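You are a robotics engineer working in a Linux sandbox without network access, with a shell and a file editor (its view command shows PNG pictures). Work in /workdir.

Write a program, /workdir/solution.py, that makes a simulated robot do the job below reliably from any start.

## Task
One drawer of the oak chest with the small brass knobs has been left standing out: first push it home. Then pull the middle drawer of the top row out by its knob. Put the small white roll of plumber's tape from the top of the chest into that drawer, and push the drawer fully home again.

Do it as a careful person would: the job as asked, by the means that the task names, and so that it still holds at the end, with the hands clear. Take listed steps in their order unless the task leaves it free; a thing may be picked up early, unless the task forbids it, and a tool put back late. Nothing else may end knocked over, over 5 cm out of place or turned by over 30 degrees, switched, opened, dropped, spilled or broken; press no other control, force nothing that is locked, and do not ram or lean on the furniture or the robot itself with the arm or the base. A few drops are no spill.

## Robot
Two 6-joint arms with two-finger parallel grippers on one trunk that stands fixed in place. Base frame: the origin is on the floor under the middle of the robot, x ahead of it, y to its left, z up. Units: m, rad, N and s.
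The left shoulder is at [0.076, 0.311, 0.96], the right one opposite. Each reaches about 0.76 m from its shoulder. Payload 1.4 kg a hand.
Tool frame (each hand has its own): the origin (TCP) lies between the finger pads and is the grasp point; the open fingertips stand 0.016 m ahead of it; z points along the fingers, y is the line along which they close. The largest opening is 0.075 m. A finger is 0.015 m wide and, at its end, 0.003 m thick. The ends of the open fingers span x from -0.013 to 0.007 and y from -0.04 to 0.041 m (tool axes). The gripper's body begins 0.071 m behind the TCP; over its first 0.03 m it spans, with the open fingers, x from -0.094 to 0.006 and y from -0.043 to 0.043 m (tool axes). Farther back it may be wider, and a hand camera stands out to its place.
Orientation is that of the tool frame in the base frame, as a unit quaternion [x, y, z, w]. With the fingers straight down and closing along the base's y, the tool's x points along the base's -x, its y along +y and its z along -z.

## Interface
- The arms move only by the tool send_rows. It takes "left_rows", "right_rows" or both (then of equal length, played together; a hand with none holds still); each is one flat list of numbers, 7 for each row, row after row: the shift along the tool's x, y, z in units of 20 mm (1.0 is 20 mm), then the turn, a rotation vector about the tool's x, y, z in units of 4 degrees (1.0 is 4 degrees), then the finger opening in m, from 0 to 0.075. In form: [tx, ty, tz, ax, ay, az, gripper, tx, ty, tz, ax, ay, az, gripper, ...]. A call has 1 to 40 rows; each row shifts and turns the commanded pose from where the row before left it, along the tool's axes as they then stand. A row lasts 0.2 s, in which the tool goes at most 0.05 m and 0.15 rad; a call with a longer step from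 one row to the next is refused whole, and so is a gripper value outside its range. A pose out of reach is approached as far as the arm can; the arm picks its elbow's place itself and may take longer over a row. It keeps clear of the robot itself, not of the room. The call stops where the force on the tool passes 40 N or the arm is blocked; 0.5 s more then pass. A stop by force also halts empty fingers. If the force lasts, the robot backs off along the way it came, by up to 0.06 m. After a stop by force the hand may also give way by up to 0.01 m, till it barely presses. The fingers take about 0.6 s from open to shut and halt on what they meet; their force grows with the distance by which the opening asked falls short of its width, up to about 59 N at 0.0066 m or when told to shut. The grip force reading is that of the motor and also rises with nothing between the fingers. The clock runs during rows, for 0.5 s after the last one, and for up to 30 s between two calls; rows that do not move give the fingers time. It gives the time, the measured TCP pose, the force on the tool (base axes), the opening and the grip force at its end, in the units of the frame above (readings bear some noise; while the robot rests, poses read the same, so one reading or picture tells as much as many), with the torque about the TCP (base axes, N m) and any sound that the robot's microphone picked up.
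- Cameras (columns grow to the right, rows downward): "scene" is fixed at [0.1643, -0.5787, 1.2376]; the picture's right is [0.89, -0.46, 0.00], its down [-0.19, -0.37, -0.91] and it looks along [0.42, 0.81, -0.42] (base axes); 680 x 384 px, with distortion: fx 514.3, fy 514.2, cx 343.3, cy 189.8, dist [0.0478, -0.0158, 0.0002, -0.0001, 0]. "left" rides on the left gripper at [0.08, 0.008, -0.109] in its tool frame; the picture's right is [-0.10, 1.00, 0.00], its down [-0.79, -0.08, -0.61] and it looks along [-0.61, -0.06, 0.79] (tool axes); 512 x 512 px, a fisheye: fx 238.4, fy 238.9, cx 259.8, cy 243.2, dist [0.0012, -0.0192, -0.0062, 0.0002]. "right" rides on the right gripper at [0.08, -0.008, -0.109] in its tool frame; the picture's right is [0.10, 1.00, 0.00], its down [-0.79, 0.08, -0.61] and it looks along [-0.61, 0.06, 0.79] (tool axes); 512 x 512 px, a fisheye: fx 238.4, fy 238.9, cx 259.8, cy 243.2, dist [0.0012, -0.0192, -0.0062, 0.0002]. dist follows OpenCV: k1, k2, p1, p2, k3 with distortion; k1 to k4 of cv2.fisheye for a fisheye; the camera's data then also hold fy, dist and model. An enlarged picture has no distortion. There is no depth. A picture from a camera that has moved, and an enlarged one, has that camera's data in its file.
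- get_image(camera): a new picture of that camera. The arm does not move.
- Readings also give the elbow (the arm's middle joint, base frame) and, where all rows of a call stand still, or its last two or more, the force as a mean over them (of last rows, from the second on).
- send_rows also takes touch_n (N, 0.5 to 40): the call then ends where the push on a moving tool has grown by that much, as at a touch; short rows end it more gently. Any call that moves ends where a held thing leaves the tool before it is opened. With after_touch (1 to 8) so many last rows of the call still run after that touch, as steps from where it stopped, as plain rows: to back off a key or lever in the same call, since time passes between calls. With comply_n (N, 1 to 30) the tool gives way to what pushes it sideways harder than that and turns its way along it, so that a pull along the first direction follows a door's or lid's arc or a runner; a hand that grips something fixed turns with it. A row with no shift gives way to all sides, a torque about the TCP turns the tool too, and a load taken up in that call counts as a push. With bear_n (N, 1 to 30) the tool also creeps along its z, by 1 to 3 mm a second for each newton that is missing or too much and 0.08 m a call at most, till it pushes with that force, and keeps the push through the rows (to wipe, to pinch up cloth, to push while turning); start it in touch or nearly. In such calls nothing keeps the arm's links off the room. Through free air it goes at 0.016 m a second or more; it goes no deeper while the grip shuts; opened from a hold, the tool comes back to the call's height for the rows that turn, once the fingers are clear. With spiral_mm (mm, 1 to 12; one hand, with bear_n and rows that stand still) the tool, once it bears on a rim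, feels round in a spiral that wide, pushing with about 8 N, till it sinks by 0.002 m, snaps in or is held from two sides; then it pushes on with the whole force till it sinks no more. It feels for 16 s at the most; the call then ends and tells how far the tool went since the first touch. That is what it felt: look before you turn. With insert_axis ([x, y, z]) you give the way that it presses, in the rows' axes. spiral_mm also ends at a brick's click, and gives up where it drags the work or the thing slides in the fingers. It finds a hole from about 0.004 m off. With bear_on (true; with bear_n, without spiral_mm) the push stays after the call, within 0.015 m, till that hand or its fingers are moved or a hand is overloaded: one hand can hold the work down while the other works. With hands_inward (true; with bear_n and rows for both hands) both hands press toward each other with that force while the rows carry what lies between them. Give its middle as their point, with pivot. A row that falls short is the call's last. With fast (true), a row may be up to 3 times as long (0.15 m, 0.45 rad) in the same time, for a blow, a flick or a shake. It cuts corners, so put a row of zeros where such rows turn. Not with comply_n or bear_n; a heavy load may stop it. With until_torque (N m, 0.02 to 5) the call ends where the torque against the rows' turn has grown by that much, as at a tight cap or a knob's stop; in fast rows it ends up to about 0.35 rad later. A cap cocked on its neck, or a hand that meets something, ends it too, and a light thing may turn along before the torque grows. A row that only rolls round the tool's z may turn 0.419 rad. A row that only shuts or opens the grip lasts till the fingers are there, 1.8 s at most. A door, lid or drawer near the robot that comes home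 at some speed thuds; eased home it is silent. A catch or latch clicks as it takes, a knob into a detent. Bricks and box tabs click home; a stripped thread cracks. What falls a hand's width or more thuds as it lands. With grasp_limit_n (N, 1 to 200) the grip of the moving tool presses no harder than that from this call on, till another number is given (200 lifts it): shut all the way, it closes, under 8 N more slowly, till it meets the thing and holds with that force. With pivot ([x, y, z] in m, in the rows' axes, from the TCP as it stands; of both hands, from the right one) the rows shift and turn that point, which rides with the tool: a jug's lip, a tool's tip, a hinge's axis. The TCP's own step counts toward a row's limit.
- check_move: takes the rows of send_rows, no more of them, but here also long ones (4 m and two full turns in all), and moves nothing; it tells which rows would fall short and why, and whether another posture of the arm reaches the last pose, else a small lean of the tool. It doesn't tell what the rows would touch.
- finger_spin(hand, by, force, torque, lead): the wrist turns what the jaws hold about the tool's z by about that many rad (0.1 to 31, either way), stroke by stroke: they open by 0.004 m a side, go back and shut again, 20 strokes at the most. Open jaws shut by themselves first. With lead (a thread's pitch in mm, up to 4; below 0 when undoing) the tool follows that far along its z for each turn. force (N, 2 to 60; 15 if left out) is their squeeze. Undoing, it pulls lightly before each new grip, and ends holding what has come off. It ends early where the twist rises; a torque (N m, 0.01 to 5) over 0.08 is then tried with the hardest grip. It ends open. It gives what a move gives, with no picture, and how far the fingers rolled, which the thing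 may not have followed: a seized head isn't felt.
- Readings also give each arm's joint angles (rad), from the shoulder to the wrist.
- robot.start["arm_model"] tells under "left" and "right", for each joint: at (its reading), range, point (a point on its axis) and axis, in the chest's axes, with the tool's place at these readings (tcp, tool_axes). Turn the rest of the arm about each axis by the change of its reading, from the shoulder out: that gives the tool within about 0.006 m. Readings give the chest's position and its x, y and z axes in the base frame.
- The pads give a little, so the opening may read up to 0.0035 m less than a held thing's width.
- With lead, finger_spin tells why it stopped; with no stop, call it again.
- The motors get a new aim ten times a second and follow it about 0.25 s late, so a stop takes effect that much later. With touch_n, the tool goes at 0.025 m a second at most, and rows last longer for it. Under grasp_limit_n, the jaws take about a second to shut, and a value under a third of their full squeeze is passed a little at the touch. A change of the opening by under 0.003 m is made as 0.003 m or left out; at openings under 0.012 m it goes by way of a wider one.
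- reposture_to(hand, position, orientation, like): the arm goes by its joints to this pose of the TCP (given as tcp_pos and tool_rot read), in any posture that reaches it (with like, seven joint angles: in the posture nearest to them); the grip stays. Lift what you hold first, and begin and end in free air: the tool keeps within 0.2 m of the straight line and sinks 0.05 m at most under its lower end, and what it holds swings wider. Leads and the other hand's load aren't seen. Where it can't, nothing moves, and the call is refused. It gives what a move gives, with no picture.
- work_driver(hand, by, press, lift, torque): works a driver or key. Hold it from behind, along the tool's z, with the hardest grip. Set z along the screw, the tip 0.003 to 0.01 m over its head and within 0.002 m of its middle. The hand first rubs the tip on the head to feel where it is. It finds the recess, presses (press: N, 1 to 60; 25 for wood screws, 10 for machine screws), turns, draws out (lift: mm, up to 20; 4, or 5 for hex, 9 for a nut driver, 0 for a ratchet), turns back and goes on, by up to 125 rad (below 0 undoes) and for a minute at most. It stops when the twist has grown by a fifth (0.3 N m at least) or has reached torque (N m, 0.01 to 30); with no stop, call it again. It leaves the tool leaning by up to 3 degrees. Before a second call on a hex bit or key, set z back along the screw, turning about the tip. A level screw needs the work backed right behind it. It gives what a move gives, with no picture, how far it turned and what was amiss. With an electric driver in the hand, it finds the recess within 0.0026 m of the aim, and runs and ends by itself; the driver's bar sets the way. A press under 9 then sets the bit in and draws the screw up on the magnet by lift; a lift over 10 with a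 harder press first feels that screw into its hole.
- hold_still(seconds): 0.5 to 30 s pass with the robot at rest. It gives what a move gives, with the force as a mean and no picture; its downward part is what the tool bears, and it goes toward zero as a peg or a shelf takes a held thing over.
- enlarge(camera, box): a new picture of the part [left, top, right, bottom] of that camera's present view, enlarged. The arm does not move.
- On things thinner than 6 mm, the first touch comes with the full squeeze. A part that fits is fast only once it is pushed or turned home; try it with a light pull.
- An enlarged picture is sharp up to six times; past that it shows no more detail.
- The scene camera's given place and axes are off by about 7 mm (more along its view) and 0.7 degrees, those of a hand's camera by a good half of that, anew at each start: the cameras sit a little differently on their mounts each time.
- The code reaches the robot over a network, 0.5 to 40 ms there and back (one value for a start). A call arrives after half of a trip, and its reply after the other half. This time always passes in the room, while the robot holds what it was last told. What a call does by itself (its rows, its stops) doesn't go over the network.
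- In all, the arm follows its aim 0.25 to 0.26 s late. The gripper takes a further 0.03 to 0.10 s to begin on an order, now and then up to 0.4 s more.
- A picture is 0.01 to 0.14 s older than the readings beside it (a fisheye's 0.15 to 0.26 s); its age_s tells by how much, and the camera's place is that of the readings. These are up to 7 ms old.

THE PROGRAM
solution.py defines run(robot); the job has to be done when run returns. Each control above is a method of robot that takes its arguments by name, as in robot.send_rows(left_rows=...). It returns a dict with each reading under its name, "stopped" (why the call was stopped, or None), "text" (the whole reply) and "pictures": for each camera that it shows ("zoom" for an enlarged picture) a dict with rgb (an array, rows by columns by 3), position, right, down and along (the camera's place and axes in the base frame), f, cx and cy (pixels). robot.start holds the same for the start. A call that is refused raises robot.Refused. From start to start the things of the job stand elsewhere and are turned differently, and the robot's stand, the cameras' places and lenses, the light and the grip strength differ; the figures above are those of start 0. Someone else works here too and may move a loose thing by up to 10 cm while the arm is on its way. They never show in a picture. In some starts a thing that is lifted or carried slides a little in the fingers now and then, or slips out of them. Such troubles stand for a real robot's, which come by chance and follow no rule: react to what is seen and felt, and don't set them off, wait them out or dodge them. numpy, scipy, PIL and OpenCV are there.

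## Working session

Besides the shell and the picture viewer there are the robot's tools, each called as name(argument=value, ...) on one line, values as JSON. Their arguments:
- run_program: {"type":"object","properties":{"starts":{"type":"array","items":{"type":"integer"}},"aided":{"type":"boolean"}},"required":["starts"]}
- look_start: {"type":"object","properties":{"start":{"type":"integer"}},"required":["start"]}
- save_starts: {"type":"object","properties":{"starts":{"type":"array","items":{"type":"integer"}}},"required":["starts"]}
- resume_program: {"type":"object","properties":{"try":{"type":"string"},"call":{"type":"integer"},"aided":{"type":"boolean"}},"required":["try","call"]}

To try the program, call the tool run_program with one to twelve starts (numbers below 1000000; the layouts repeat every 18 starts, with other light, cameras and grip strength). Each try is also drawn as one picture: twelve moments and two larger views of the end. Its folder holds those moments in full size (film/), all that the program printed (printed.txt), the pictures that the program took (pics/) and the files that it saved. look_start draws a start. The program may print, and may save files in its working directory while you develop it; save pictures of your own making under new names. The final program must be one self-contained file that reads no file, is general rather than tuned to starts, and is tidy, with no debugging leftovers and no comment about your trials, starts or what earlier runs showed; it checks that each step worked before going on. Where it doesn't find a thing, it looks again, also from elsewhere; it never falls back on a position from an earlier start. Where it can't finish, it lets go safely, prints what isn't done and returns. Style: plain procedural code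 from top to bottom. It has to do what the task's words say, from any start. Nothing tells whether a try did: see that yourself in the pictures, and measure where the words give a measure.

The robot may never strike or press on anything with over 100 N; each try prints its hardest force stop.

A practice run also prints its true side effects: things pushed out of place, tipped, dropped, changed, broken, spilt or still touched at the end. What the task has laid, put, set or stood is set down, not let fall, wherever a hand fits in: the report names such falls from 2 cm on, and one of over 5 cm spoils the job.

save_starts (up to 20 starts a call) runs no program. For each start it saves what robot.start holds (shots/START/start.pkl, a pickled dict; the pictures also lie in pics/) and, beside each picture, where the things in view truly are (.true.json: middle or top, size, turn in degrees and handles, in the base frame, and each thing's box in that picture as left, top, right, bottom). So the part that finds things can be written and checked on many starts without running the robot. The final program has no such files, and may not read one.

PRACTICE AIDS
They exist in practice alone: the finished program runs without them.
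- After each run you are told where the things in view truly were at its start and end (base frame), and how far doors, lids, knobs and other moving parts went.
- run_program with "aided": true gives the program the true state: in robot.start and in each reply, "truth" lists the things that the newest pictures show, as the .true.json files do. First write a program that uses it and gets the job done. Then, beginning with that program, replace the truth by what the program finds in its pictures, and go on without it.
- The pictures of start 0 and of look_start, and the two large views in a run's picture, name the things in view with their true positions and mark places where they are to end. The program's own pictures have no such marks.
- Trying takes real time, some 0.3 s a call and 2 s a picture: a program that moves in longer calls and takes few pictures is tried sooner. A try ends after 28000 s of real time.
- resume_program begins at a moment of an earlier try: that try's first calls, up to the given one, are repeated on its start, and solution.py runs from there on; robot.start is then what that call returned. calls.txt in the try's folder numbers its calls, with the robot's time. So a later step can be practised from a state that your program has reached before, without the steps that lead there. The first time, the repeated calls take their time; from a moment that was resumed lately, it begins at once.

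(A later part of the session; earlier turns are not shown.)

```bash
cd /workdir; cat src/d_things.py src/e_plan.py
```

```text
def find_standing_out(picture, camera, out, drawer):
    """How far the picture shows this drawer's label standing out, and how clearly."""
    outline, inward = label_outline()
    travels = np.arange(-0.004, TRAVEL + 0.01, 0.001)
    middles = DRAWER_AT[drawer] + LABEL_Z * Z - np.outer(travels, X)
    points = middles[:, None] + outline
    edges, normals, strength = find_edges(picture, camera, points, inward, np.cross(inward, X), 2.5)
    offset = np.abs(np.sum((edges - project(picture, camera, points)) * normals, -1))
    support = np.mean((strength > 8) * np.clip(1.3 - 0.7 * offset, 0, 1), axis=1)
    others = (label_support(picture, camera, out) > 0.55) & (np.arange(len(DRAWERS)) != drawer)
    apart = project(picture, camera, middles)[:, None] - project(picture, camera, label_middles(out)[others])
    support[(np.linalg.norm(apart, axis=2) < 6).any(1)] = 0
    return travels[support.argmax()], support.max()


# ---------------------------------------------------------------- seeing the fingers and the tape

def outline_normals(picture, camera, points, along):
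    tangents = unit(project(picture, camera, points + 1e-4 * along) - project(picture, camera, points))
    return tangents[:, ::-1] * [-1, 1]


def find_mount(picture, tool, opening):
    """The camera's true pose in the tool's frame, from the outline of the dark fingers, and how clearly that shows."""
    camera = np.linalg.inv(tool) @ camera_pose(picture)
    points, along = [], []
    for side in (1, -1):
        corners = (FINGER_OUTLINE + opening / 2 * Y) * [1, side, 1]
        for a, b, count in zip(corners[:-1], corners[1:], (3, 7, 2, 4, 7)):
            points += list(np.linspace(a, b, count + 2)[1:-1])
            along += [side * unit(b - a)] * count
    normals = outline_normals(picture, camera, np.array(points), np.array(along))
    for step, count in ((0.0012, 12), (0.0003, 6)):
        shifts = np.column_stack(grid(*[np.arange(-count, count + 1) * step] * 3))
        pixels = project(picture, camera, points - shifts[:, None])
        rise = sample(picture["red"], pixels + normals) - sample(picture["red"], pixels - normals)
        scores = np.tanh(rise / 40).mean(1)
        camera = shifted(camera, shifts[scores.argmax()])
    return camera, scores.max()


def ring_contrast(picture, camera, places):
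    """For each place of the tape's foot, how much whiter its rim is than its hole and its surroundings."""
    round_ = circle(12)
    near = (round_ @ (camera[:3, 3] - places).T).T[..., None] > 0
    tops = places[:, None] + TAPE_HEIGHT * Z
    rim, hole, outside = (project(picture, camera, points) for points in (
        tops + (TAPE_RADIUS + HOLE_RADIUS) / 2 * round_, tops + 0.5 * HOLE_RADIUS * round_,
        tops + 1.35 * TAPE_RADIUS * round_ - near * TAPE_HEIGHT * Z))
    white = picture["blue"] - 0.4 * picture["red"]
    rise = sample(white, rim) - np.maximum(sample(white, hole), sample(white, outside))
    return np.mean(np.tanh(rise / 25) * in_view(picture, outside), axis=1)


def search_tape(picture, camera, low, high):
    """The likeliest place of the tape's foot on a level patch, and how clearly it shows there."""
    places = np.column_stack(grid(np.arange(low[0], high[0], 0.003), np.arange(low[1], high[1], 0.003), low[2]))
    scores = ring_contrast(picture, camera, places)
    return places[scores.argmax()], scores.max()


def fit_tape(picture, camera, place):
    """Refines the tape's place on its edges, which gives its distance by its size, and tells how well they fit."""
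    round_ = circle(48)
    foot = round_[round_ @ (camera[:3, 3] - place) > 2 * TAPE_RADIUS]
    outline = np.vstack([TAPE_RADIUS * round_ + TAPE_HEIGHT * Z, HOLE_RADIUS * round_ + TAPE_HEIGHT * Z,
                         TAPE_RADIUS * foot])
    wider_hole, along = np.vstack([0 * round_, round_, 0 * foot]), np.cross(np.vstack([round_, -round_, foot]), Z)
    pale = picture["blue"] / (picture["red"] + 10)
    tape, millimetre = pose(np.eye(3), place), 0.001 * picture["f"] / np.linalg.norm(place - camera[:3, 3])
    for reach in (4, 4, 3, 2, 1.5):
        normals = outline_normals(picture, camera, carry(tape, outline), along)
        across = project(picture, camera, carry(tape, outline))[:, None] \
            + millimetre * np.linspace(-reach, reach, 41)[:, None] * normals[:, None]
        rise = sample(pale, across + millimetre / 2 * normals[:, None]) \
            - sample(pale, across - millimetre / 2 * normals[:, None])
        edges, found = across[np.arange(len(outline)), rise.argmax(1)], rise.max(1) > 0.05

        def misfit(v):
            pixels = project(picture, camera, carry(nudged(tape, v), outline + v[6] * wider_hole))
            return np.sum((pixels - edges) * normals, 1)[found] / millimetre

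        values = robust_fit(misfit, lambda v: v / [0.02, 0.02, 0.02, 0.1, 0.1, 0.001, 0.001], 7, 0.1 * reach + 0.1)
        score = np.sum(np.abs(misfit(values)) < 0.6) / len(outline)
        tape = nudged(tape, values)
    return tape[:3, 3], score


# ---------------------------------------------------------------- the arm's model

def grid(*ranges):
    return [values.ravel() for values in np.meshgrid(*ranges, indexing="ij")]


def attitudes(heading, tilt, roll=0.0, lean=0.0):
    """Tool axes (degrees): fingers down, rolled, tilted forward, leant sideways, turned to a heading."""
    angles = np.column_stack(np.broadcast_arrays(heading, lean, -np.asarray(tilt), -np.asarray(roll)))
    return Rotation.from_euler("ZXY", angles[:, :3], degrees=True).as_matrix() \
        @ Rotation.from_euler("z", angles[:, 3:], degrees=True).as_matrix() @ np.diag([-1.0, 1.0, -1.0])


def poses(axes, places, tool_point=(0, 0, 0)):
    """Tool poses with these axes that bring a point of the tool to these places."""
    result = np.tile(np.eye(4), (len(axes), 1, 1))
    result[:, :3, :3], result[:, :3, 3] = axes, places - axes @ np.asarray(tool_point, float)
    return result


def line(start, end, step=0.01, turn_step=0.05):
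    """Evenly spaced poses from one pose to another, without the first."""
    shift, vector = end[:3, 3] - start[:3, 3], turn_vector(start[:3, :3].T @ end[:3, :3])
    count = max(1, int(np.ceil(max(np.linalg.norm(shift) / step, np.linalg.norm(vector) / turn_step) - 1e-6)))
    parts = np.arange(1, count + 1)[:, None] / count
    return poses(start[:3, :3] @ Rotation.from_rotvec(parts * vector).as_matrix(), start[:3, 3] + parts * shift)


def chain(*balls):
    """Balls (x, y, z, radius) strung closely enough to stand for a bar through the given ones."""
    result = [np.array(balls[:1], float)]
    for a, b in zip(np.array(balls[:-1]), np.array(balls[1:])):
        count = int(np.ceil(np.linalg.norm((b - a)[:3]) / max(0.013, min(a[3], b[3]))))
        result.append(np.linspace(a, b, count + 1)[1:])
    return np.vstack(result)


def hand_balls(hand, opening):
    side = 0.008 if hand == "left" else -0.008
    balls = [chain([-0.044, 0, -0.1, 0.03], [-0.044, 0, -0.18, 0.03]),
             chain([-0.01, 0, -0.123, 0.005], [0.068, side, -0.121, 0.005]), [[0.085, side, -0.118, 0.016]]]
    for sign in (1, -1):
        edge = [(-0.086, -0.062, 0.009), (-0.05, -0.04, 0.006), (-0.025, -0.008, 0.003), (-0.006, 0.014, 0.002),
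                (0.005, 0.014, 0.002), (0.002, -0.015, 0.005), (-0.003, -0.052, 0.011), (-0.003, -0.065, 0.011)]
        balls.append(chain(*[[x, sign * (opening / 2 + radius), z, radius] for x, z, radius in edge]))
        balls.append(np.linspace([-0.003, sign * 0.034, -0.079, 0.011], [-0.085, sign * 0.034, -0.079, 0.011], 5))
    return np.vstack(balls + [[[-0.003, 0, -0.077, 0.011], [-0.085, 0, -0.08, 0.012]]])


def circle(count):
    angles = np.linspace(0, 2 * np.pi, count, endpoint=False)
    return np.column_stack([np.cos(angles), np.sin(angles), 0 * angles])


def tape_balls(tape):
    if tape is None:
        return np.empty((0, 4))
    return np.column_stack([carry(tape, HOLE_RADIUS * circle(8)), [0.008] * 8])


def arm_posture(hand, tools):
    """For tool poses in the base frame: the joints' least distance from their ends (rad), their places and axes."""
    axes, base = tools[:, :3, :3], ARM_BASE[hand]
    wrist = tools[:, :3, 3] + axes @ WRIST_IN_TOOL
    outward = unit((wrist - base) * [1, 1, 0])
    across = np.cross(Z, outward)
    swing = np.sum(axes[:, :, 2] * across, 1)
    link = unit(axes[:, :, 2] - swing[:, None] * across)
    hinge = np.cross(across, link)
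    roll = np.arccos(np.clip(np.sum(hinge * axes[:, :, 0], 1), -1, 1))
    shoulder, joint = base + SHOULDER_OFFSET * outward, wrist - WRIST_LINK * link
    ahead, above = np.sum((joint - shoulder) * outward, 1), joint[:, 2] - base[2]
    cosine = (ahead ** 2 + above ** 2 - UPPER_ARM ** 2 - FOREARM ** 2) / (2 * UPPER_ARM * FOREARM)
    bend = np.arccos(np.clip(cosine, -1, 1))
    lift = np.arctan2(ahead, above) - np.arctan2(FOREARM * np.sin(bend), UPPER_ARM + FOREARM * np.cos(bend))
    pitch = np.pi - np.arctan2(np.sum(link * outward, 1), -link[:, 2]) - lift - bend - FOREARM_BEND
    slack = np.min([np.where(cosine < 1, 0.5 * (bend - 0.2), 0.9 - cosine), 2.8 - bend, 2.05 - lift, 1.2 + lift,
                    1.535 - np.abs(pitch), 1.25 - np.abs(np.arcsin(np.clip(swing, -1, 1))), 2.055 - roll,
                    1.7 - np.abs(np.arctan2(outward[:, 1], outward[:, 0])),
                    5 * (np.sum((wrist - base) * outward, 1) - 0.1)], axis=0)
    elbow = shoulder + UPPER_ARM * (np.sin(lift)[:, None] * outward + np.cos(lift)[:, None] * Z)
    return slack, np.stack(np.broadcast_arrays(base, shoulder, elbow, joint, wrist, wrist), 1), \
        np.stack(np.broadcast_arrays(Z, across, across, across, hinge, axes[:, :, 2]), 1)


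def arm_balls(places, axes):
    _, shoulder, elbow, joint, wrist, _ = places.transpose(1, 0, 2)
    return np.concatenate([np.linspace(shoulder, elbow, 7)[2:-1], np.linspace(elbow, joint, 7),
                           [(joint + wrist) / 2, wrist - 0.06 * axes[:, 4]]]).transpose(1, 0, 2)


def box_gaps(points, boxes):
    gaps = np.full(points.shape[:-1], np.inf)
    for low, high in boxes:
        x, y, z = (np.maximum(low[k] - points[..., k], points[..., k] - high[k]) for k in range(3))
        outside = np.sqrt(np.maximum(x, 0) ** 2 + np.maximum(y, 0) ** 2 + np.maximum(z, 0) ** 2)
        gaps = np.minimum(gaps, outside + np.minimum(np.maximum(np.maximum(x, y), z), 0))
    return gaps


def read_tool(job, hand):
    reading = job["reading"]
    return pose(Rotation.from_quat(reading[hand + "_tool_rot"]).as_matrix(), reading[hand + "_tcp_pos"])


def tool_now(job, hand):
    """Where the tool truly is in the chest's frame, as far as the last look tells."""
    return np.linalg.inv(job["chest"]) @ read_tool(job, hand) @ job[hand]["error"]


def as_read(job, hand, tools):
    """The readings that go with these true poses of the tool."""
    return job["chest"] @ tools @ np.linalg.inv(job[hand]["error"])


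def other(hand):
    return HANDS[1 - HANDS.index(hand)]


def with_out(job, drawer, out):
    return dict(job, out=np.where(np.arange(len(DRAWERS)) == drawer, out, job["out"]))


def chest_boxes(job):
    boxes = [FURNITURE]
    for drawer, out in enumerate(job["out"]):
        if drawer < 6 or out > 0.01:
            boxes.append(DRAWER_FRONT + DRAWER_AT[drawer] - out * X)
        if out > 0.01:
            boxes.append(DRAWER_BODY + DRAWER_AT[drawer] - out * X)
    return np.concatenate(boxes)


def rest_pose(hand):
    side = np.sign(ARM_BASE[hand][1])
    return poses(attitudes([30 * side], 15), ARM_BASE[hand] + [0.22, 0.13 * side, 0.07])[0]


def robot_boxes(job, hand):
    """The stand, and a box each round the other hand and its arm, which will have made room if it is at work now."""
    tool = rest_pose(other(hand)) if job["busy"] == other(hand) else read_tool(job, other(hand))
    parts = carry(tool, hand_balls(other(hand), OPEN)[:, :3]), arm_balls(*arm_posture(other(hand), tool[None])[1:])[0]
    return np.concatenate([STAND, [[points.min(0) - 0.035, points.max(0) + 0.035] for points in parts]])


def clearance(job, hand, tools, opening, touching=False):
    """For tool poses in the chest's frame: the least gap to anything (m) and the joints' slack (rad).

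    With touching, the fingers' ends may come right up to things."""
    reads = as_read(job, hand, tools)
    slack, places, axes = arm_posture(hand, reads)
    gaps, valid = np.full(len(tools), -1.0), slack > -0.1
    arm, balls = arm_balls(places[valid], axes[valid]), np.vstack([hand_balls(hand, opening), tape_balls(job[hand]["load"])])
    radii = np.r_[balls[:, 3] - touching * 0.02 * np.clip((balls[:, 2] + 0.035) / 0.05, 0, 1), [0.036] * arm.shape[1]]
    by_chest, by_base = (balls[:, :3] @ frames[valid, :3, :3].transpose(0, 2, 1) + frames[valid, None, :3, 3]
                         for frames in (tools, reads))
    near = np.minimum(box_gaps(np.hstack([by_chest, local(job["chest"], arm)]), chest_boxes(job)),
                      box_gaps(np.hstack([by_base, arm]), robot_boxes(job, hand)))
    gaps[valid] = (near - radii).min(1, initial=1.0)
    return gaps, slack


def ease(hand, stages, opening, touching=True):
    """How well each of many moves goes, up to about 1; under 0 it does not go.

    A stage is a state of the job, with the tool's pose in that state for each of the moves."""
    gaps, slack = np.ones((2, len(stages[0][1])))
    for job, tools in stages:
        going = (gaps > 0) & (slack > 0)
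        more_gaps, more_slack = clearance(job, hand, tools[going], opening, touching)
        gaps[going], slack[going] = np.minimum(gaps[going], more_gaps), np.minimum(slack[going], more_slack)
    room, play = np.minimum((gaps - 0.002) / 0.018, 1), np.minimum((slack - 0.02) / 0.15, 1)
    return np.minimum(room, play) * (0.8 + 0.2 * np.clip(np.maximum(room, play), 0, 1))


def pose_distance(first, second):
    """All distances between two sets of poses; a turn counts by the arc of a point 0.12 m out."""
    cosine = (np.einsum("aij,bij->ab", first[:, :3, :3], second[:, :3, :3]) - 1) / 2
    return np.hypot(np.linalg.norm(first[:, None, :3, 3] - second[:, :3, 3], axis=2),
                    0.12 * np.arccos(np.clip(cosine, -1, 1)))


def over_chest(job, hand, tools):
    """Whether the hand's load, if any, is low over the chest's top or the open drawer."""
    if job[hand]["load"] is None:
        return True
    x, y, z = (tools @ job[hand]["load"])[:, :3, 3].T
    return (z < TOP_Z + 2 * HOVER) & ((x > TOP_FRONT + 0.01) | ((np.abs(y) < 0.065) & (x > 0.06 - job["out"][MIDDLE])))


def find_route(job, hand, goal, opening):
    """Poses to go through to the goal, well clear of everything except near the route's two ends."""
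    ends = np.array([tool_now(job, hand), goal])
    end_gaps, end_slack = clearance(job, hand, ends, opening)

    def free(tools):
        gaps, slack = clearance(job, hand, tools, opening)
        away = pose_distance(tools, ends)
        return (gaps > (end_gaps - 0.003 + 0.12 * away).min(1, initial=margin)) \
            & (slack > (end_slack - 0.02 + 0.2 * away).min(1, initial=2 * margin)) \
            & (over_chest(job, hand, tools) | (away.min(1) < 0.025))

    random = np.random.default_rng(0)
    straight = np.concatenate([ends, ends, line(*ends, 0.05, 0.3)])
    for margin in (0.03, 0.025, 0.02):
        scatter = random.normal(size=(800, 6)) * random.uniform(0.1, 1, (800, 1)) * np.repeat([0.12, 0.45], 3)
        nodes = np.array([nudged(straight[k % len(straight)], values) for k, values in enumerate(scatter)])
        nodes = np.concatenate([ends, nodes[free(nodes)][:100]])
        costs, cleared = pose_distance(nodes, nodes) + 0.04, set()
        for _ in range(600):
            lengths, before = dijkstra(costs, indices=0, return_predecessors=True)
            if np.isinf(lengths[1]):
                break
            route = [1]
            while route[0] != 0:
                route.insert(0, before[route[0]])
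            for a, b in zip(route[:-1], route[1:]):
                if (a, b) not in cleared and not free(line(nodes[a], nodes[b])).all():
                    costs[a, b] = costs[b, a] = np.inf
                    break
                cleared.add((a, b))
            else:
                return nodes[route[1:]]
    raise RuntimeError(f"the {hand} arm has no clear way")
```

```bash
cd /workdir; cat src/f_move.py src/g_drawers.py
```

```text
# ---------------------------------------------------------------- knowing where the hands are

def joint_slopes(hand, tool):
    """How a tool shifts and turns with each joint."""
    _, places, axes = (values[0] for values in arm_posture(hand, tool[None]))
    return np.vstack([np.cross(axes, tool[:3, 3] - places).T, axes.T])


def error_slopes(hand, tool):
    """How a tool shifts and turns with a usual offset of each joint, of the arm's base and of the tool itself."""
    slopes = np.hstack([joint_slopes(hand, tool), np.eye(6, 3), np.eye(6, 3) @ tool[:3, :3]])
    return slopes * np.repeat([0.012, 0.025, 0.08, 0.003, 0.002], [3, 2, 1, 3, 3])


def register(job):
    """Fits the chest's place and the arms' offsets to all looks so far; those from near the present pose count most."""
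    unknowns = {"left": np.s_[3:15], "right": np.s_[15:27]}
    for _ in range(2):
        slopes, misses = [np.diag([1e-3] * 3 + [1] * 24)], [np.zeros(27)]
        for hand, read, camera in job["looks"]:
            truly, slope = job["chest"] @ camera @ np.linalg.inv(job[hand]["mount"]), np.zeros((6, 27))
            slope[:3, :3], slope[5, 2] = -np.column_stack([X, Y, np.cross(Z, (truly - job["chest"])[:3, 3])]), -1
            slope[:, unknowns[hand]] = error_slopes(hand, read)
            away = pose_distance(read[None], read_tool(job, hand)[None]).item()
            spread = min(0.0004 + 0.02 * away, 0.002) * np.repeat([1, 4], 3)
            slopes.append(slope / spread[:, None])
            misses.append(pose_miss(truly, read, spread))
        values = np.linalg.lstsq(np.vstack(slopes), np.concatenate(misses), rcond=None)[0]
        job["chest"] = nudged(job["chest"], np.r_[values[:2], 0, 0, 0, values[2]])
    for hand in HANDS:
        read = read_tool(job, hand)
        job[hand]["error"] = np.linalg.inv(read) @ nudged(read, error_slopes(hand, read) @ values[unknowns[hand]])


def place_camera(job, hand, picture, loose=None):
    """The pose of a hand's camera in the chest's frame; the labels that it shows correct the hand's place.

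    A pose far from the expected one needs several labels more to speak for it."""
    expected, directions = tool_now(job, hand) @ job[hand]["mount"], rays(picture, white_spots(picture))
    out = job["out"] if loose is None else with_out(job, loose, -10.0)["out"]
    near, far = np.repeat([0.003, 0.01], 3), np.repeat([0.015, 0.08], 3)
    turned = max((nudged(expected, values) for values in zip(*grid(0, 0, 0, *[np.arange(-0.18, 0.19, 0.03)] * 3))),
                 key=lambda camera: match_spots(directions, camera, out, 0.05)[2])
    trials = [(expected, near, 0), (fit_spots(directions, expected, out, expected, near), near, 0),
              (fit_spots(directions, turned, out, expected, far), far, 2.5)]
    best, most = expected, 0.0
    for guess, spread, doubt in trials:
        camera, _ = fit_labels(picture, guess, out, expected, spread)
        support = label_support(picture, camera, out)
        score = support[support > 0.6].sum() - doubt
        if score > most and np.linalg.norm((camera - expected)[:3, 3]) < 0.05:
            best, most = camera, score
    if most > 0.85:
        job["looks"].append((hand, read_tool(job, hand), best))
        register(job)
    return best


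def check_mount(job, hand, picture):
    """Takes the camera's pose on the hand from the picture that shows the open fingers most clearly."""
    if job[hand]["mount_score"] < 0.85 and width(job, hand) > OPEN - 0.005:
        mount, score = find_mount(picture, read_tool(job, hand), width(job, hand))
        if score > job[hand]["mount_score"]:
            job[hand].update(mount=mount, mount_score=score)


def take_picture(job, hand):
    picture = prepare(job["robot"].get_image(camera=hand)["pictures"][hand])
    check_mount(job, hand, picture)
    return picture


def look(job, hand, loose=None):
    picture = take_picture(job, hand)
    return picture, place_camera(job, hand, picture, loose)


# ---------------------------------------------------------------- moving

def send(job, hand, rows, **options):
    """Plays rows and lets the arm come to rest. Tells whether they all ran."""
    rows = [[*row, job[hand]["opening"]] for row in [*rows, [0] * 6, [0] * 6]]
    for first in range(0, len(rows), 40):
        flat = [float(value) for row in rows[first:first + 40] for value in row]
        job["reading"] = job["robot"].send_rows(**{hand + "_rows": flat}, **options)
        register(job)
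        if job["reading"]["stopped"]:
            return False
    return True


def width(job, hand):
    return job["reading"][hand + "_gripper_width"]


def set_fingers(job, hand, opening, force=200):
    job[hand]["opening"] = opening
    send(job, hand, [[0] * 6] * 3, grasp_limit_n=force)


def add_lead(job, hand, tool, change):
    """Adds a small change of the tool's pose to the joints' lead, as far as their friction holds them."""
    reach = np.linalg.norm((carry(tool, WRIST_IN_TOOL) - ARM_BASE[hand])[:2])
    most = FRICTION_LAG + reach * FRICTION_LAG_BY_REACH
    turns = np.linalg.lstsq(joint_slopes(hand, tool), change, rcond=1e-3)[0]
    job[hand]["lead"] = np.clip(job[hand]["lead"] + turns, -most, most)
    return nudged(tool, joint_slopes(hand, tool) @ job[hand]["lead"])


def move(job, hand, goals, speed):
    """Goes straight from pose to pose. Each joint's aim leads it by as much as its friction holds it back."""
    here, rows = read_tool(job, hand), []
    aim = add_lead(job, hand, here, np.zeros(6))
    for goal in goals:
        for tool in line(here, as_read(job, hand, goal), 0.2 * speed, min(1.5 * speed, 0.11)):
            for next_aim in line(aim, add_lead(job, hand, tool, pose_miss(tool, here, 0.1)), 0.04, 0.14):
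                step = np.linalg.inv(aim) @ next_aim
                rows.append([*step[:3, 3] / 0.02, *np.degrees(turn_vector(step[:3, :3])) / 4])
                aim = next_aim
            here = tool
    done = send(job, hand, rows)
    add_lead(job, hand, here, pose_miss(here, read_tool(job, hand), 1))
    job[hand]["strain"] = job[hand]["strain"] + done * pose_miss(goals[-1], tool_now(job, hand), 1)
    return done


def relax(job, hand):
    """Takes back what the moves have fallen short by since the strain was last set to zero."""
    move(job, hand, [nudged(tool_now(job, hand), -0.9 * job[hand]["strain"])], 0.04)


def miss(job, hand, goal):
    return pose_distance(tool_now(job, hand)[None], goal[None]).item()


def settle(job, hand, goal, speed=0.05, within=0.002):
    """Goes straight to a pose and makes up for what the soft joints leave undone, unless something is in the way."""
    for count in range(4):
        before = tool_now(job, hand)
        if miss(job, hand, goal) < within or not move(job, hand, [goal], speed):
            break
        if count and miss(job, hand, goal) > max(0.005, 4 * miss(job, hand, before)):
            break


def travel(job, hand, goal, speed=0.15):
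    """Goes to a pose in free air, round whatever is in the way."""
    for _ in range(3):
        move(job, hand, find_route(job, hand, goal, width(job, hand)), speed)
        if miss(job, hand, goal) < 0.03:
            return settle(job, hand, goal, within=0.005)
    raise RuntimeError(f"the {hand} arm is held up")


def park(job, hand):
    """Brings an idle hand back in front of its shoulder."""
    rest = np.linalg.inv(job["chest"]) @ rest_pose(hand) @ job[hand]["error"]
    if miss(job, hand, rest) > 0.1:
        travel(job, hand, rest)


def standoff(job, hand, tool, opening, distance):
    """A pose in free air from which a straight move leads to this pose at a drawer."""
    rise, side = np.radians(grid(np.arange(0, 106, 15), [0, -30, 30]))
    ways = np.column_stack([-np.cos(rise) * np.cos(side), np.sin(side), np.sin(rise) * np.cos(side)])
    merit = -0.002 * (rise + np.abs(side))
    for part in (0.25, 0.5, 0.75, 1):
        gaps, slack = clearance(job, hand, np.array([shifted(tool, part * distance * way) for way in ways]), opening)
        merit += np.minimum(np.minimum(gaps, 0.3 * slack), 0.03)
    return shifted(tool, distance * ways[merit.argmax()])


def new_views(job, hand, target, loose=None):
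    """Pictures of a place from several sides, each with its camera's pose."""
    heading, tilt, distance = grid(np.arange(-70, 71, 10), np.arange(0, 51, 5), np.arange(0.24, 0.41, 0.04))
    axes = attitudes(heading, tilt)
    tools = poses(axes, target - distance[:, None] * (axes @ [-0.3, 0, 0.95]), job[hand]["mount"][:3, 3])
    for wanted_heading, wanted_tilt in ((0, 30), (30, 20), (-30, 10)):
        gaps, slack = clearance(job, hand, tools, OPEN)
        free = np.flatnonzero((gaps > 0.045) & (slack > 0.1) & (tools[:, 2, 3] > TOP_Z + 0.05))
        if len(free):
            cost = np.abs(heading - wanted_heading) + 2 * np.abs(tilt - wanted_tilt) + 100 * np.abs(distance - 0.32)
            travel(job, hand, tools[free[cost[free].argmin()]])
            yield look(job, hand, loose)


def views(job, hand, target, loose=None):
    """Pictures of a place: from where the hand is, then from other sides."""
    yield look(job, hand, loose)
    yield from new_views(job, hand, target, loose)


def use(job, hand):
    """Gives one hand the room in front of the chest. On taking over, it finds its own place there by the labels."""
    if job["busy"] == hand:
        return
    park(job, other(hand))
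    job["busy"] = hand
    for picture, camera in new_views(job, hand, BEFORE_LABELS):
        if np.sum(label_support(picture, camera, job["out"]) > 0.6) >= 4:
            return
    raise RuntimeError(f"the {hand} hand's camera does not show the drawers")


# ---------------------------------------------------------------- finding the chest

def survey(job):
    """Finds the chest in the hands' pictures, and turns the hands to look again if it does not show."""
    pictures = {hand: prepare(job["reading"]["pictures"][hand]) for hand in HANDS}
    for hand in HANDS:
        job[hand]["mount"], job[hand]["mount_score"] = find_mount(pictures[hand], read_tool(job, hand), width(job, hand))
    for degrees in (0, 25, -50, 25):
        for hand in HANDS:
            if degrees:
                send(job, hand, [[0, 0, 0, 0, 0, degrees / 40]] * 10)
                pictures[hand] = take_picture(job, hand)
            camera, _ = find_chest(pictures[hand])
            if camera is not None:
                job["looks"].append((hand, read_tool(job, hand), camera))
                chest = camera_pose(pictures[hand]) @ np.linalg.inv(camera)
                job["chest"] = pose(turn(turn_vector(chest[:3, :3]) * Z), chest[:3, 3] * [1, 1, 0])
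        if job["looks"]:
            return register(job)
    raise RuntimeError("the chest is not to be seen")


def find_open_drawer(job):
    """The drawer whose label stands out from the others."""
    hand = min(HANDS, key=lambda name: np.linalg.norm(local(job["chest"], ARM_BASE[name])))
    for hand in (hand, other(hand)):
        use(job, hand)
        for picture, camera in views(job, hand, BEFORE_LABELS):
            missing = np.flatnonzero(label_support(picture, camera, job["out"]) < 0.4)
            finds = [(*find_standing_out(picture, camera, job["out"], drawer), drawer) for drawer in missing]
            out, support, drawer = max(finds, key=lambda find: find[1] * (find[0] > 0.02), default=(0, 0, None))
            if support > 0.75 and out > 0.02:
                job["out"][drawer] = out
                return drawer
    raise RuntimeError("no drawer is seen standing out")


def measure_drawer(job, hand, drawer):
    """Looks how far a drawer stands out."""
    for picture, camera in views(job, hand, label_middles(job["out"])[drawer], drawer):
        out, support = find_standing_out(picture, camera, job["out"], drawer)
        if support > 0.6:
            _, outs = fit_labels(picture, camera, with_out(job, drawer, out)["out"], camera, np.repeat([0.002, 0.007], 3), drawer)
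            job["out"][drawer] = max(outs[drawer], 0.0)
            return job["out"][drawer]
    raise RuntimeError("the drawer's label is not to be seen")


# ---------------------------------------------------------------- working the drawers

def best_hand(job, merits):
    """The hand and the move with the highest merit; the hand that is at work goes first when it is as good."""
    hand = max(HANDS, key=lambda name: merits[name].max() * (1.1 if name == job["busy"] else 1))
    return hand, merits[hand].argmax(), merits[hand].max()


def plan_push(job, drawer):
    """A hand, and its first and last pose for a push with shut fingers on the face beside the knob."""
    heading, first, last, side, height = grid(np.arange(-60, 61, 15), np.arange(20, 71, 10), np.arange(40, 71, 10),
                                              (-0.06, 0.06), (0.785, 0.805))
    stages = []
    for part in (0, 0.25, 0.5, 0.75, 1):
        out = (1 - part) * job["out"][drawer]
        places = DRAWER_AT[drawer] + np.column_stack([0 * side - out, side, height])
        stages.append((with_out(job, drawer, out), poses(attitudes(heading, first + part * (last - first)), places, FINGER_FRONT)))
    liking = 1 - 0.002 * (np.abs(heading) + np.abs(last - first) + 0.5 * np.abs(last - 60)) - 3 * (height - 0.785)
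    hand, best, merit = best_hand(job, {name: ease(name, stages, 0.0) * liking for name in HANDS})
    if merit <= 0:
        raise RuntimeError("the drawer is out of reach")
    return hand, stages[0][1][best], stages[-1][1][best]


def ease_home(job, hand, last, firmness):
    """Pushes on in slow, small steps till so many of them in a row have brought the fingers no farther."""
    stalls = 0
    for _ in range(16):
        before = (tool_now(job, hand) - last)[0, 3]
        pushed = move(job, hand, [shifted(last, (before + 0.006) * X)], 0.005)
        after = (tool_now(job, hand) - last)[0, 3]
        stalls = stalls + 1 if after - before < 0.002 and after > -0.006 else 0
        if stalls == firmness or not pushed:
            break


def push_home(job, drawer):
    for firmness in (1, 2, 3, 5):
        hand, first, last = plan_push(job, drawer)
        use(job, hand)
        job[hand]["opening"] = 0.0
        first, nearly = shifted(first, -0.008 * X), shifted(last, -0.008 * X)
        travel(job, hand, standoff(job, hand, first, 0.0, 0.04))
        look(job, hand, drawer)
        settle(job, hand, first, within=0.005)
        job[hand]["strain"] = np.zeros(6)
        for tool in line(first, nearly, 0.05, 0.3):
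            move(job, hand, [tool], 0.04)
        move(job, hand, [nearly], 0.015)
        ease_home(job, hand, last, firmness)
        job["out"][drawer] = max((last - tool_now(job, hand))[0, 3], 0.0)
        relax(job, hand)
        settle(job, hand, standoff(job, hand, tool_now(job, hand), 0.0, 0.07), 0.1, within=0.01)
        if measure_drawer(job, hand, drawer) < 0.0015:
            return
    raise RuntimeError("the drawer does not go home")


def plan_pull(job):
    """A hand, its pose on the middle drawer's knob, and how far out it can bring the drawer.

    A hand with its back to the chest needs the least room, but takes only a knob that is well clear of the top."""
    heading, tilt, lean = grid(np.arange(-180, 180, 10), np.arange(-20, 81, 5), np.arange(-45, 46, 15))
    axes = attitudes(heading, tilt, lean=lean)
    liking = 1 - 0.0004 * (0.2 * np.abs(heading) + np.abs(tilt - 60) + 0.5 * np.abs(lean)) - 0.15 * np.abs(axes[:, 0, 1])
    fit = (np.abs(axes[:, 0, 1]) < 0.35) & ((np.abs(heading) < 90) | (job["out"][MIDDLE] > 0.06))
    axes, liking = axes[fit], liking[fit]
    places = KNOB - np.outer(0.012 * np.abs(axes[:, 0, 1]), X)
    outs = np.linspace(job["out"][MIDDLE], WIDE_OPEN, 24)
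    merits, farthest = {}, {}
    for hand in HANDS:
        least, merits[hand], farthest[hand] = np.ones(len(axes)), np.zeros(len(axes)), np.zeros(len(axes))
        for out in outs:
            going = least > 0.2
            stage = with_out(job, MIDDLE, out), poses(axes[going], places[going] - out * X, FINGER_PAD)
            least[going] = np.minimum(least[going], ease(hand, [stage], KNOB_OPENING))
            merit = (least > 0.2) * (out * (0.93 + 0.07 * least) * liking) ** 5
            farthest[hand][merit > merits[hand]] = out
            merits[hand] = np.maximum(merit, merits[hand])
    hand, best, _ = best_hand(job, merits)
    return hand, poses(axes, places - outs[0] * X, FINGER_PAD)[best], farthest[hand][best]


def pull(job, hand, way):
    """Draws the gripped knob out, as far as it comes along, then takes the strain off it."""
    start, drawn, job[hand]["strain"] = tool_now(job, hand), 0.0, np.zeros(6)
    for speed in (0.05, 0.02, 0.02, 0.02, 0.02):
        pulled = move(job, hand, [shifted(start, -(way + 0.003) * X)], speed)
        before, drawn = drawn, (start - tool_now(job, hand))[0, 3]
        if drawn > way or drawn < before + 0.0003 or not pulled:
            break
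    job["out"][MIDDLE] += drawn
    relax(job, hand)


def pull_out(job):
    for _ in range(4):
        hand, grip, farthest = plan_pull(job)
        if farthest < job["out"][MIDDLE] + 0.025:
            break
        use(job, hand)
        job[hand]["opening"] = KNOB_OPENING
        travel(job, hand, standoff(job, hand, grip, KNOB_OPENING, 0.06))
        look(job, hand, MIDDLE)
        settle(job, hand, standoff(job, hand, grip, KNOB_OPENING, 0.03), within=0.004)
        settle(job, hand, grip)
        look(job, hand, MIDDLE)
        settle(job, hand, grip)
        set_fingers(job, hand, 0.0)
        if abs(width(job, hand) - KNOB_WIDTH) < 0.005:
            pull(job, hand, farthest - job["out"][MIDDLE])
        set_fingers(job, hand, KNOB_OPENING)
        settle(job, hand, standoff(job, hand, tool_now(job, hand), KNOB_OPENING, 0.06), within=0.01)
        if measure_drawer(job, hand, MIDDLE) > WIDE_OPEN - 0.025:
            break
    if job["out"][MIDDLE] < 0.11:
        raise RuntimeError("the drawer does not come out far enough")
```

```bash
cd /workdir; cat src/h_tape.py; cat dev/debug.py dev/build.sh dev/dbg.sh dev/show.sh dev/ed.py
```

```text
# ---------------------------------------------------------------- moving the tape

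def find_tape(job, put_in):
    """The place of the tape's foot, on the chest's top or on the open drawer's floor."""
    patches = [([TOP_FRONT, -TOP_HALF_WIDTH, TOP_Z], [TOP_BACK, TOP_HALF_WIDTH]),
               ([0.04 - job["out"][MIDDLE], -0.075, FLOOR_Z], [0.05, 0.075])]
    targets = [np.array([0.12, 0, TOP_Z]), np.array([-0.05, 0, FLOOR_Z])]
    for hand, target in itertools.product((job["busy"], other(job["busy"])), targets[::-1] if put_in else targets):
        use(job, hand)
        job[hand]["opening"] = OPEN
        for picture, camera in views(job, hand, target, MIDDLE):
            finds = [search_tape(picture, camera, low, high) for low, high in patches]
            finds = [(place, fit_tape(picture, camera, place)[1]) for place, score in finds if score > 0.6]
            place, score = max(finds, key=lambda find: find[1], default=(None, 0))
            if score > 0.4:
                return place
    raise RuntimeError("the tape is not to be seen")


def sight_tape(job, hand, place):
    """The tape's exact place from a close look, or None if it is not about there."""
    picture, camera = look(job, hand, MIDDLE)
    column, row = project(picture, camera, place)
    half = picture["f"] * 3 * TAPE_RADIUS / np.linalg.norm(place - camera[:3, 3])
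    height, breadth = picture["rgb"].shape[:2]
    box = np.clip([column - half, row - half, column + half, row + half], 0, [breadth - 1, height - 1] * 2)
    close = prepare(job["robot"].enlarge(camera=hand, box=[int(edge) for edge in box])["pictures"]["zoom"])
    camera = camera @ np.linalg.inv(camera_pose(picture)) @ camera_pose(close)
    place, score = search_tape(close, camera, place - [0.03, 0.03, 0], place + 0.03)
    return fit_tape(close, camera, place)[0] if score > 0.5 else None


def grasps(job, places, tilts):
    """Tool poses round the tape's outside at these places, with their tilts and each hand's ease at them."""
    heading, tilt, index = grid(np.arange(-90, 91, 10), tilts, np.arange(len(places)))
    tools = poses(attitudes(heading, tilt), places[index] + 0.001 * Z, FINGER_CORNER)
    above = poses(tools[:, :3, :3], tools[:, :3, 3] + HOVER * Z)
    return tools, tilt, {hand: ease(hand, [(job, tools), (job, above)], OPEN) for hand in HANDS}


def plan_release(job, hand, load):
    """The pose at which a hand with this load sets it on the drawer's floor, and its merit."""
    heading, tilt, lean = grid(np.arange(-130, 131, 10), np.arange(0, 51, 5), (-10, 0, 10))
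    axes = attitudes(heading, tilt, lean=lean)
    slant = np.arccos(np.clip((axes @ load[:3, 2])[:, 2], -1, 1))
    index, depth, side = grid(np.flatnonzero(slant < 0.45), np.arange(0.09, 0.131, 0.008), np.linspace(-0.04, 0.04, 5))
    axes, slant = axes[index], slant[index]
    height = FLOOR_Z + TAPE_RADIUS * np.sin(slant) + TAPE_HEIGHT / 2 * np.cos(slant)
    places = np.column_stack([depth - job["out"][MIDDLE], side, height])
    loaded = dict(job, **{hand: dict(job[hand], load=load)})
    stages = [(loaded, poses(axes, places + rise * Z, load[:3, 3])) for rise in (0.008, 0.025, 0.05, 0.08, 0.12, 0.16)]
    merit = ease(hand, stages, TAPE_OPENING, touching=False) * (1 - slant)
    return stages[0][1][merit.argmax()], merit.max()


def held(tool, place):
    return np.linalg.inv(tool) @ pose(np.eye(3), place + TAPE_HEIGHT / 2 * Z)


def plan_grasp(job, place):
    """A hand that can both take the tape and set it into the drawer, with its pose; None if neither can."""
    tools, tilt, merits = grasps(job, place[None], np.arange(10, 51, 2))
    for hand in HANDS:
        merits[hand] *= 1 - 0.02 * np.abs(tilt - 28) - 0.05 * np.abs(tools[:, 0, 1])
        if merits[hand].max() > 0:
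            merits[hand] *= np.sqrt(max(plan_release(job, hand, held(tools[merits[hand].argmax()], place))[1], 0))
    hand, best, merit = best_hand(job, merits)
    return (hand, tools[best]) if merit > 0.1 else (None, None)


def plan_drag(job, place):
    """A hand, its pose with the fingertips in the tape's hole, and the shift that brings the tape within grasp."""
    goals = np.column_stack(grid(np.arange(0.05, 0.2, 0.015), np.arange(-0.15, 0.151, 0.025), TOP_Z))
    tools, tilt, merits = grasps(job, goals, (34, 40, 46, 50))
    shifts = (tools[:, :3] @ [*FINGER_CORNER, 1] - place) * [1, 1, 0]
    liking = 1 - 0.02 * (tilt - 34) - 2 * np.linalg.norm(shifts, axis=1)
    shift = shifts[best_hand(job, {hand: merit * np.maximum(liking, 0.01) for hand, merit in merits.items()})[1]]
    heading, tilt, roll = grid(np.arange(-70, 71, 10), np.arange(30, 67, 2), np.arange(-105, 106, 15))
    axes = attitudes(heading, tilt, roll)
    tips = place + np.outer(0.0015 + np.abs(axes[:, 2, :2]) @ [0.006, 0.003], Z)
    stages = [(job, poses(axes, tips + step, FINGERTIP)) for step in (0 * Z, HOVER * Z, shift)]
    hand, best, merit = best_hand(job, {name: ease(name, stages, 0.0) * (1 - 0.01 * tilt) for name in HANDS})
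    if merit <= 0:
        raise RuntimeError("the tape is out of reach")
    return hand, stages[0][1][best], shift + 0.5 * HOLE_RADIUS * unit(shift)


def come_over(job, hand, tool, place):
    """Brings a hand to just above its pose at the tape. Gives the tape's exact place, or None if it has gone."""
    use(job, hand)
    job[hand]["opening"] = OPEN
    back = -unit(tool[:3, 2] * [1, 1, 0])
    travel(job, hand, shifted(tool, 0.06 * Z + 0.07 * back))
    seen = sight_tape(job, hand, place)
    if seen is not None:
        settle(job, hand, shifted(tool, seen - place + 0.03 * Z + 0.01 * back), within=0.003)
        seen = sight_tape(job, hand, seen)
    return seen


def drag_nearer(job, place):
    hand, tool, shift = plan_drag(job, place)
    seen = come_over(job, hand, shifted(tool, 0.03 * Z), place)
    if seen is not None:
        tool = shifted(tool, seen - place)
        set_fingers(job, hand, 0.0)
        settle(job, hand, shifted(tool, 0.02 * Z))
        settle(job, hand, tool, 0.03)
        move(job, hand, [shifted(tool, shift)], 0.04)
        settle(job, hand, shifted(tool_now(job, hand), 0.06 * Z), within=0.01)


def holding(job, hand):
    return abs(width(job, hand) - 2 * TAPE_RADIUS) < 0.012


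def take_tape(job, hand, tool, place):
    seen = come_over(job, hand, tool, place)
    if seen is None:
        return False
    tool = shifted(tool, seen - place)
    settle(job, hand, shifted(tool, 0.02 * Z), 0.03)
    settle(job, hand, tool, 0.03)
    set_fingers(job, hand, 0.0, TAPE_GRIP)
    if holding(job, hand):
        job[hand]["load"] = held(tool_now(job, hand), seen)
        settle(job, hand, shifted(tool, HOVER * Z), within=0.005)
    if not holding(job, hand):
        let_go(job, hand, OPEN)
    return job[hand]["load"] is not None


def let_go(job, hand, opening):
    """Opens the fingers and lifts them straight up, to above the chest's top."""
    set_fingers(job, hand, opening)
    job[hand]["load"] = None
    tool = tool_now(job, hand)
    for step in line(tool, shifted(tool, max(TOP_Z + 0.06 - tool[2, 3], 0) * Z), 0.04):
        move(job, hand, [step], 0.06)


def set_down(job, hand, lowest):
    """Lowers the hand's load in small steps till it sinks no more, or is down to the lowest height."""
    tool = start = tool_now(job, hand)
    while holding(job, hand) and (tool @ job[hand]["load"])[2, 3] > lowest:
        before = tool[2, 3]
        move(job, hand, [shifted(start, (before - 0.01 - start[2, 3]) * Z)], 0.02)
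        tool = tool_now(job, hand)
        if before - tool[2, 3] < 0.004:
            break


def set_into_drawer(job, hand):
    """Carries the tape low over the top and the open drawer, and lowers it till it rests on the drawer's floor."""
    release, merit = plan_release(job, hand, job[hand]["load"])
    if merit <= 0:
        raise RuntimeError("the hand does not fit into the drawer")
    above = shifted(release, (TOP_Z + HOVER - FLOOR_Z) * Z)
    travel(job, hand, above, 0.08)
    for tool in line(above, shifted(release, 0.008 * Z), 0.04):
        if holding(job, hand):
            settle(job, hand, tool, within=0.004)
    set_down(job, hand, FLOOR_Z - 0.005)
    if holding(job, hand) and miss(job, hand, release) > 0.03:
        raise RuntimeError("something keeps the tape from the drawer's floor")
    let_go(job, hand, TAPE_OPENING)


def put_tape_away(job):
    put_in = False
    for _ in range(12):
        place = find_tape(job, put_in)
        if place[2] < TOP_Z - 0.05:
            return
        hand, tool = plan_grasp(job, place)
        put_in = hand is not None and take_tape(job, hand, tool, place)
        if put_in:
            set_into_drawer(job, hand)
        elif hand is None:
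            drag_nearer(job, place)
    raise RuntimeError("the tape does not get into the drawer")


# ---------------------------------------------------------------- the job

def withdraw(job):
    """Sets down what a hand still holds, and takes the hand that is at work away from the chest."""
    hand = job["busy"]
    if hand is not None:
        if job[hand]["load"] is not None:
            set_down(job, hand, FLOOR_Z - 0.005)
            let_go(job, hand, TAPE_OPENING)
        elif job[hand]["opening"] < width(job, hand) - 0.005:
            set_fingers(job, hand, KNOB_OPENING)
        park(job, hand)


def run(robot):
    job = {"robot": robot, "reading": robot.start, "chest": np.eye(4), "out": np.zeros(len(DRAWERS)),
           "looks": [], "busy": None}
    for hand in HANDS:
        job[hand] = {"error": np.eye(4), "lead": np.zeros(6), "strain": np.zeros(6), "load": None, "opening": OPEN}
    to_do = ["pushing the open drawer home", "pulling the middle drawer out", "putting the tape in",
             "pushing the middle drawer home"]
    try:
        survey(job)
        push_home(job, find_open_drawer(job))
        to_do.pop(0)
        pull_out(job)
        to_do.pop(0)
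        put_tape_away(job)
        to_do.pop(0)
        push_home(job, MIDDLE)
    except (RuntimeError, robot.Refused) as trouble:
        print(f"Stopped, as {trouble}. Not done: {', '.join(to_do)}.")
    try:
        withdraw(job)
    except (RuntimeError, robot.Refused) as trouble:
        print(f"The hand stays where it is, as {trouble}.")


# ---- development logging only
import pickle as _pk
np.set_printoptions(precision=1, suppress=True, linewidth=220)
_L = {'truth': {}, 'n': 0, 'looks': [], 'f': None}
def _log(*a):
    if _L['f'] is None: _L['f'] = open('debug.txt', 'w')
    print(*a, file=_L['f'], flush=True)
def _true_chest():
    o = _L['truth'].get('couplings drawer')
    if o is None: return None
    ax = -np.array(o['axis']); R = turn(np.arctan2(ax[1], ax[0]) * Z)
    return pose(R, np.array(o['handles'][0]) - R @ (KNOB - o['now'] * X))
def _truth(r):
    o = ''
    for t in r.get('truth') or []: _L['truth'][t['name']] = t
    for t in r.get('truth') or []:
        if t['name'] == 'thread tape' and _true_chest() is not None: o += f" TAPE {1000*local(_true_chest(), t['centre'])} tilt {t.get('tilt')}"
        if t['name'] in ('elbows drawer', 'couplings drawer'): o += f" {t['name'][:3]} {t['now']}"
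    return o
def _d(T):
    if isinstance(T, np.ndarray) and T.shape == (4, 4):
        return '<%s h%.0f t%.0f r%.0f>' % (1000 * T[:3, 3], np.degrees(np.arctan2(-T[0, 1], T[1, 1])), np.degrees(np.arccos(-T[2, 2])), np.degrees(np.arcsin(T[2, 1])))
    if isinstance(T, np.ndarray) and T.shape == (3,): return str(1000 * T)
    if isinstance(T, tuple): return ' '.join(_d(x) for x in T)
    if isinstance(T, dict): return ''
    if isinstance(T, float): return '%.4f' % T
    return str(T)[:60]
class _Robot:
    def __init__(s, r): s.r = r; s.start = r.start; s.Refused = r.Refused; _log('start', _truth(r.start))
    def __getattr__(s, name):
        def f(**k):
            r = getattr(s.r, name)(**k); _L['n'] += 1
            if name != 'send_rows': _log(f"  #{_L['n']} {name}", _truth(r))
            return r
        return f
def _wrap(name):
    g = globals(); f = g[name]
    def w(*a, **k):
        if name in _BIG: _log('==', name, _d(a))
        r = f(*a, **k)
        if r is not None: _log('  ->', name, _d(r))
        return r
    g[name] = w
_BIG = 'push_home pull_out put_tape_away drag_nearer take_tape set_into_drawer let_go travel'.split()
for _n in _BIG + 'find_open_drawer measure_drawer plan_push plan_pull find_tape sight_tape plan_release plan_grasp plan_drag search_tape fit_tape'.split():
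    if _n in globals(): _wrap(_n)
_send = send
def send(job, hand, rows, **o):
    ok = _send(job, hand, rows, **o); r = job['reading']
    extra = [l for l in r['text'].split('\n') if not l.startswith(('left_', 'right_', 'time_s', 'chest ', 'truth')) and 'joints allow' not in l]
    _log(f"  #{_L['n']} {r['time_s']} {hand[0]} {len(rows)} rows {_d(tool_now(job, hand))} w{1000*width(job, hand):.1f} F{np.array(r[hand+'_contact_force'])}", r['stopped'] or '', str(extra)[:300] if extra else '')
    return ok
_mv = move
def move(job, hand, goals, speed):
    ok = _mv(job, hand, goals, speed)
    if len(goals): _log('        miss', pose_miss(tool_now(job, hand), goals[-1], np.repeat([1e-3, 0.01745], 3)), 'slack %.2f' % arm_posture(hand, read_tool(job, hand)[None])[0][0])
    return ok
_pc = place_camera
def place_camera(job, hand, picture, loose=None):
    pre = tool_now(job, hand); n = len(job['looks']); c = _pc(job, hand, picture, loose)
    _log('     look', hand, 'labels', (label_support(picture, c, job['out']) > 0.6).sum(), 'used' if len(job['looks']) > n else 'UNUSED', pose_miss(tool_now(job, hand), pre, np.repeat([1e-3, 0.01745], 3)))
    _L['looks'].append((_L['n'], hand, c, job['out'].copy(), job[hand]['mount'], job[hand]['load'], {k: v for k, v in job['reading'].items() if k != 'pictures'}))
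    _pk.dump(_L['looks'], open('looks.pkl', 'wb'))
    return c
_run = run
def run(robot):
    _run(_Robot(robot))
cd /workdir; cat src/[a-z]_*.py > dev/sol.py
cd /workdir; sh dev/build.sh; cat dev/sol.py dev/debug.py > solution.py
# compact view of a debug log
python - "$@" <<'P'
import sys,re
t=open(sys.argv[1]+'/debug.txt').read()
t=re.sub(r'\s*\n\s+miss',' miss',t); t=re.sub(r'\n\s+look (left|right)',' look',t); t=re.sub(r'  -> (search|fit)_tape.*\n','',t)
t=re.sub(r' +',' ',t).replace('[ ','[').replace(' ]',']').replace(' rows','')
print(t)
P
def sub(p,a,b):
    p='/workdir/src/'+p; s=open(p).read(); assert s.count(a)==1,(p,a,s.count(a)); open(p,'w').write(s.replace(a,b))
def fn(p,name,new):
    p='/workdir/src/'+p; s=open(p).read(); a=s.index('def '+name+'('); b=s.find('\n\n\n',a); b=len(s)-1 if b<0 else b
    open(p,'w').write(s[:a]+new.strip('\n')+s[b:])
```

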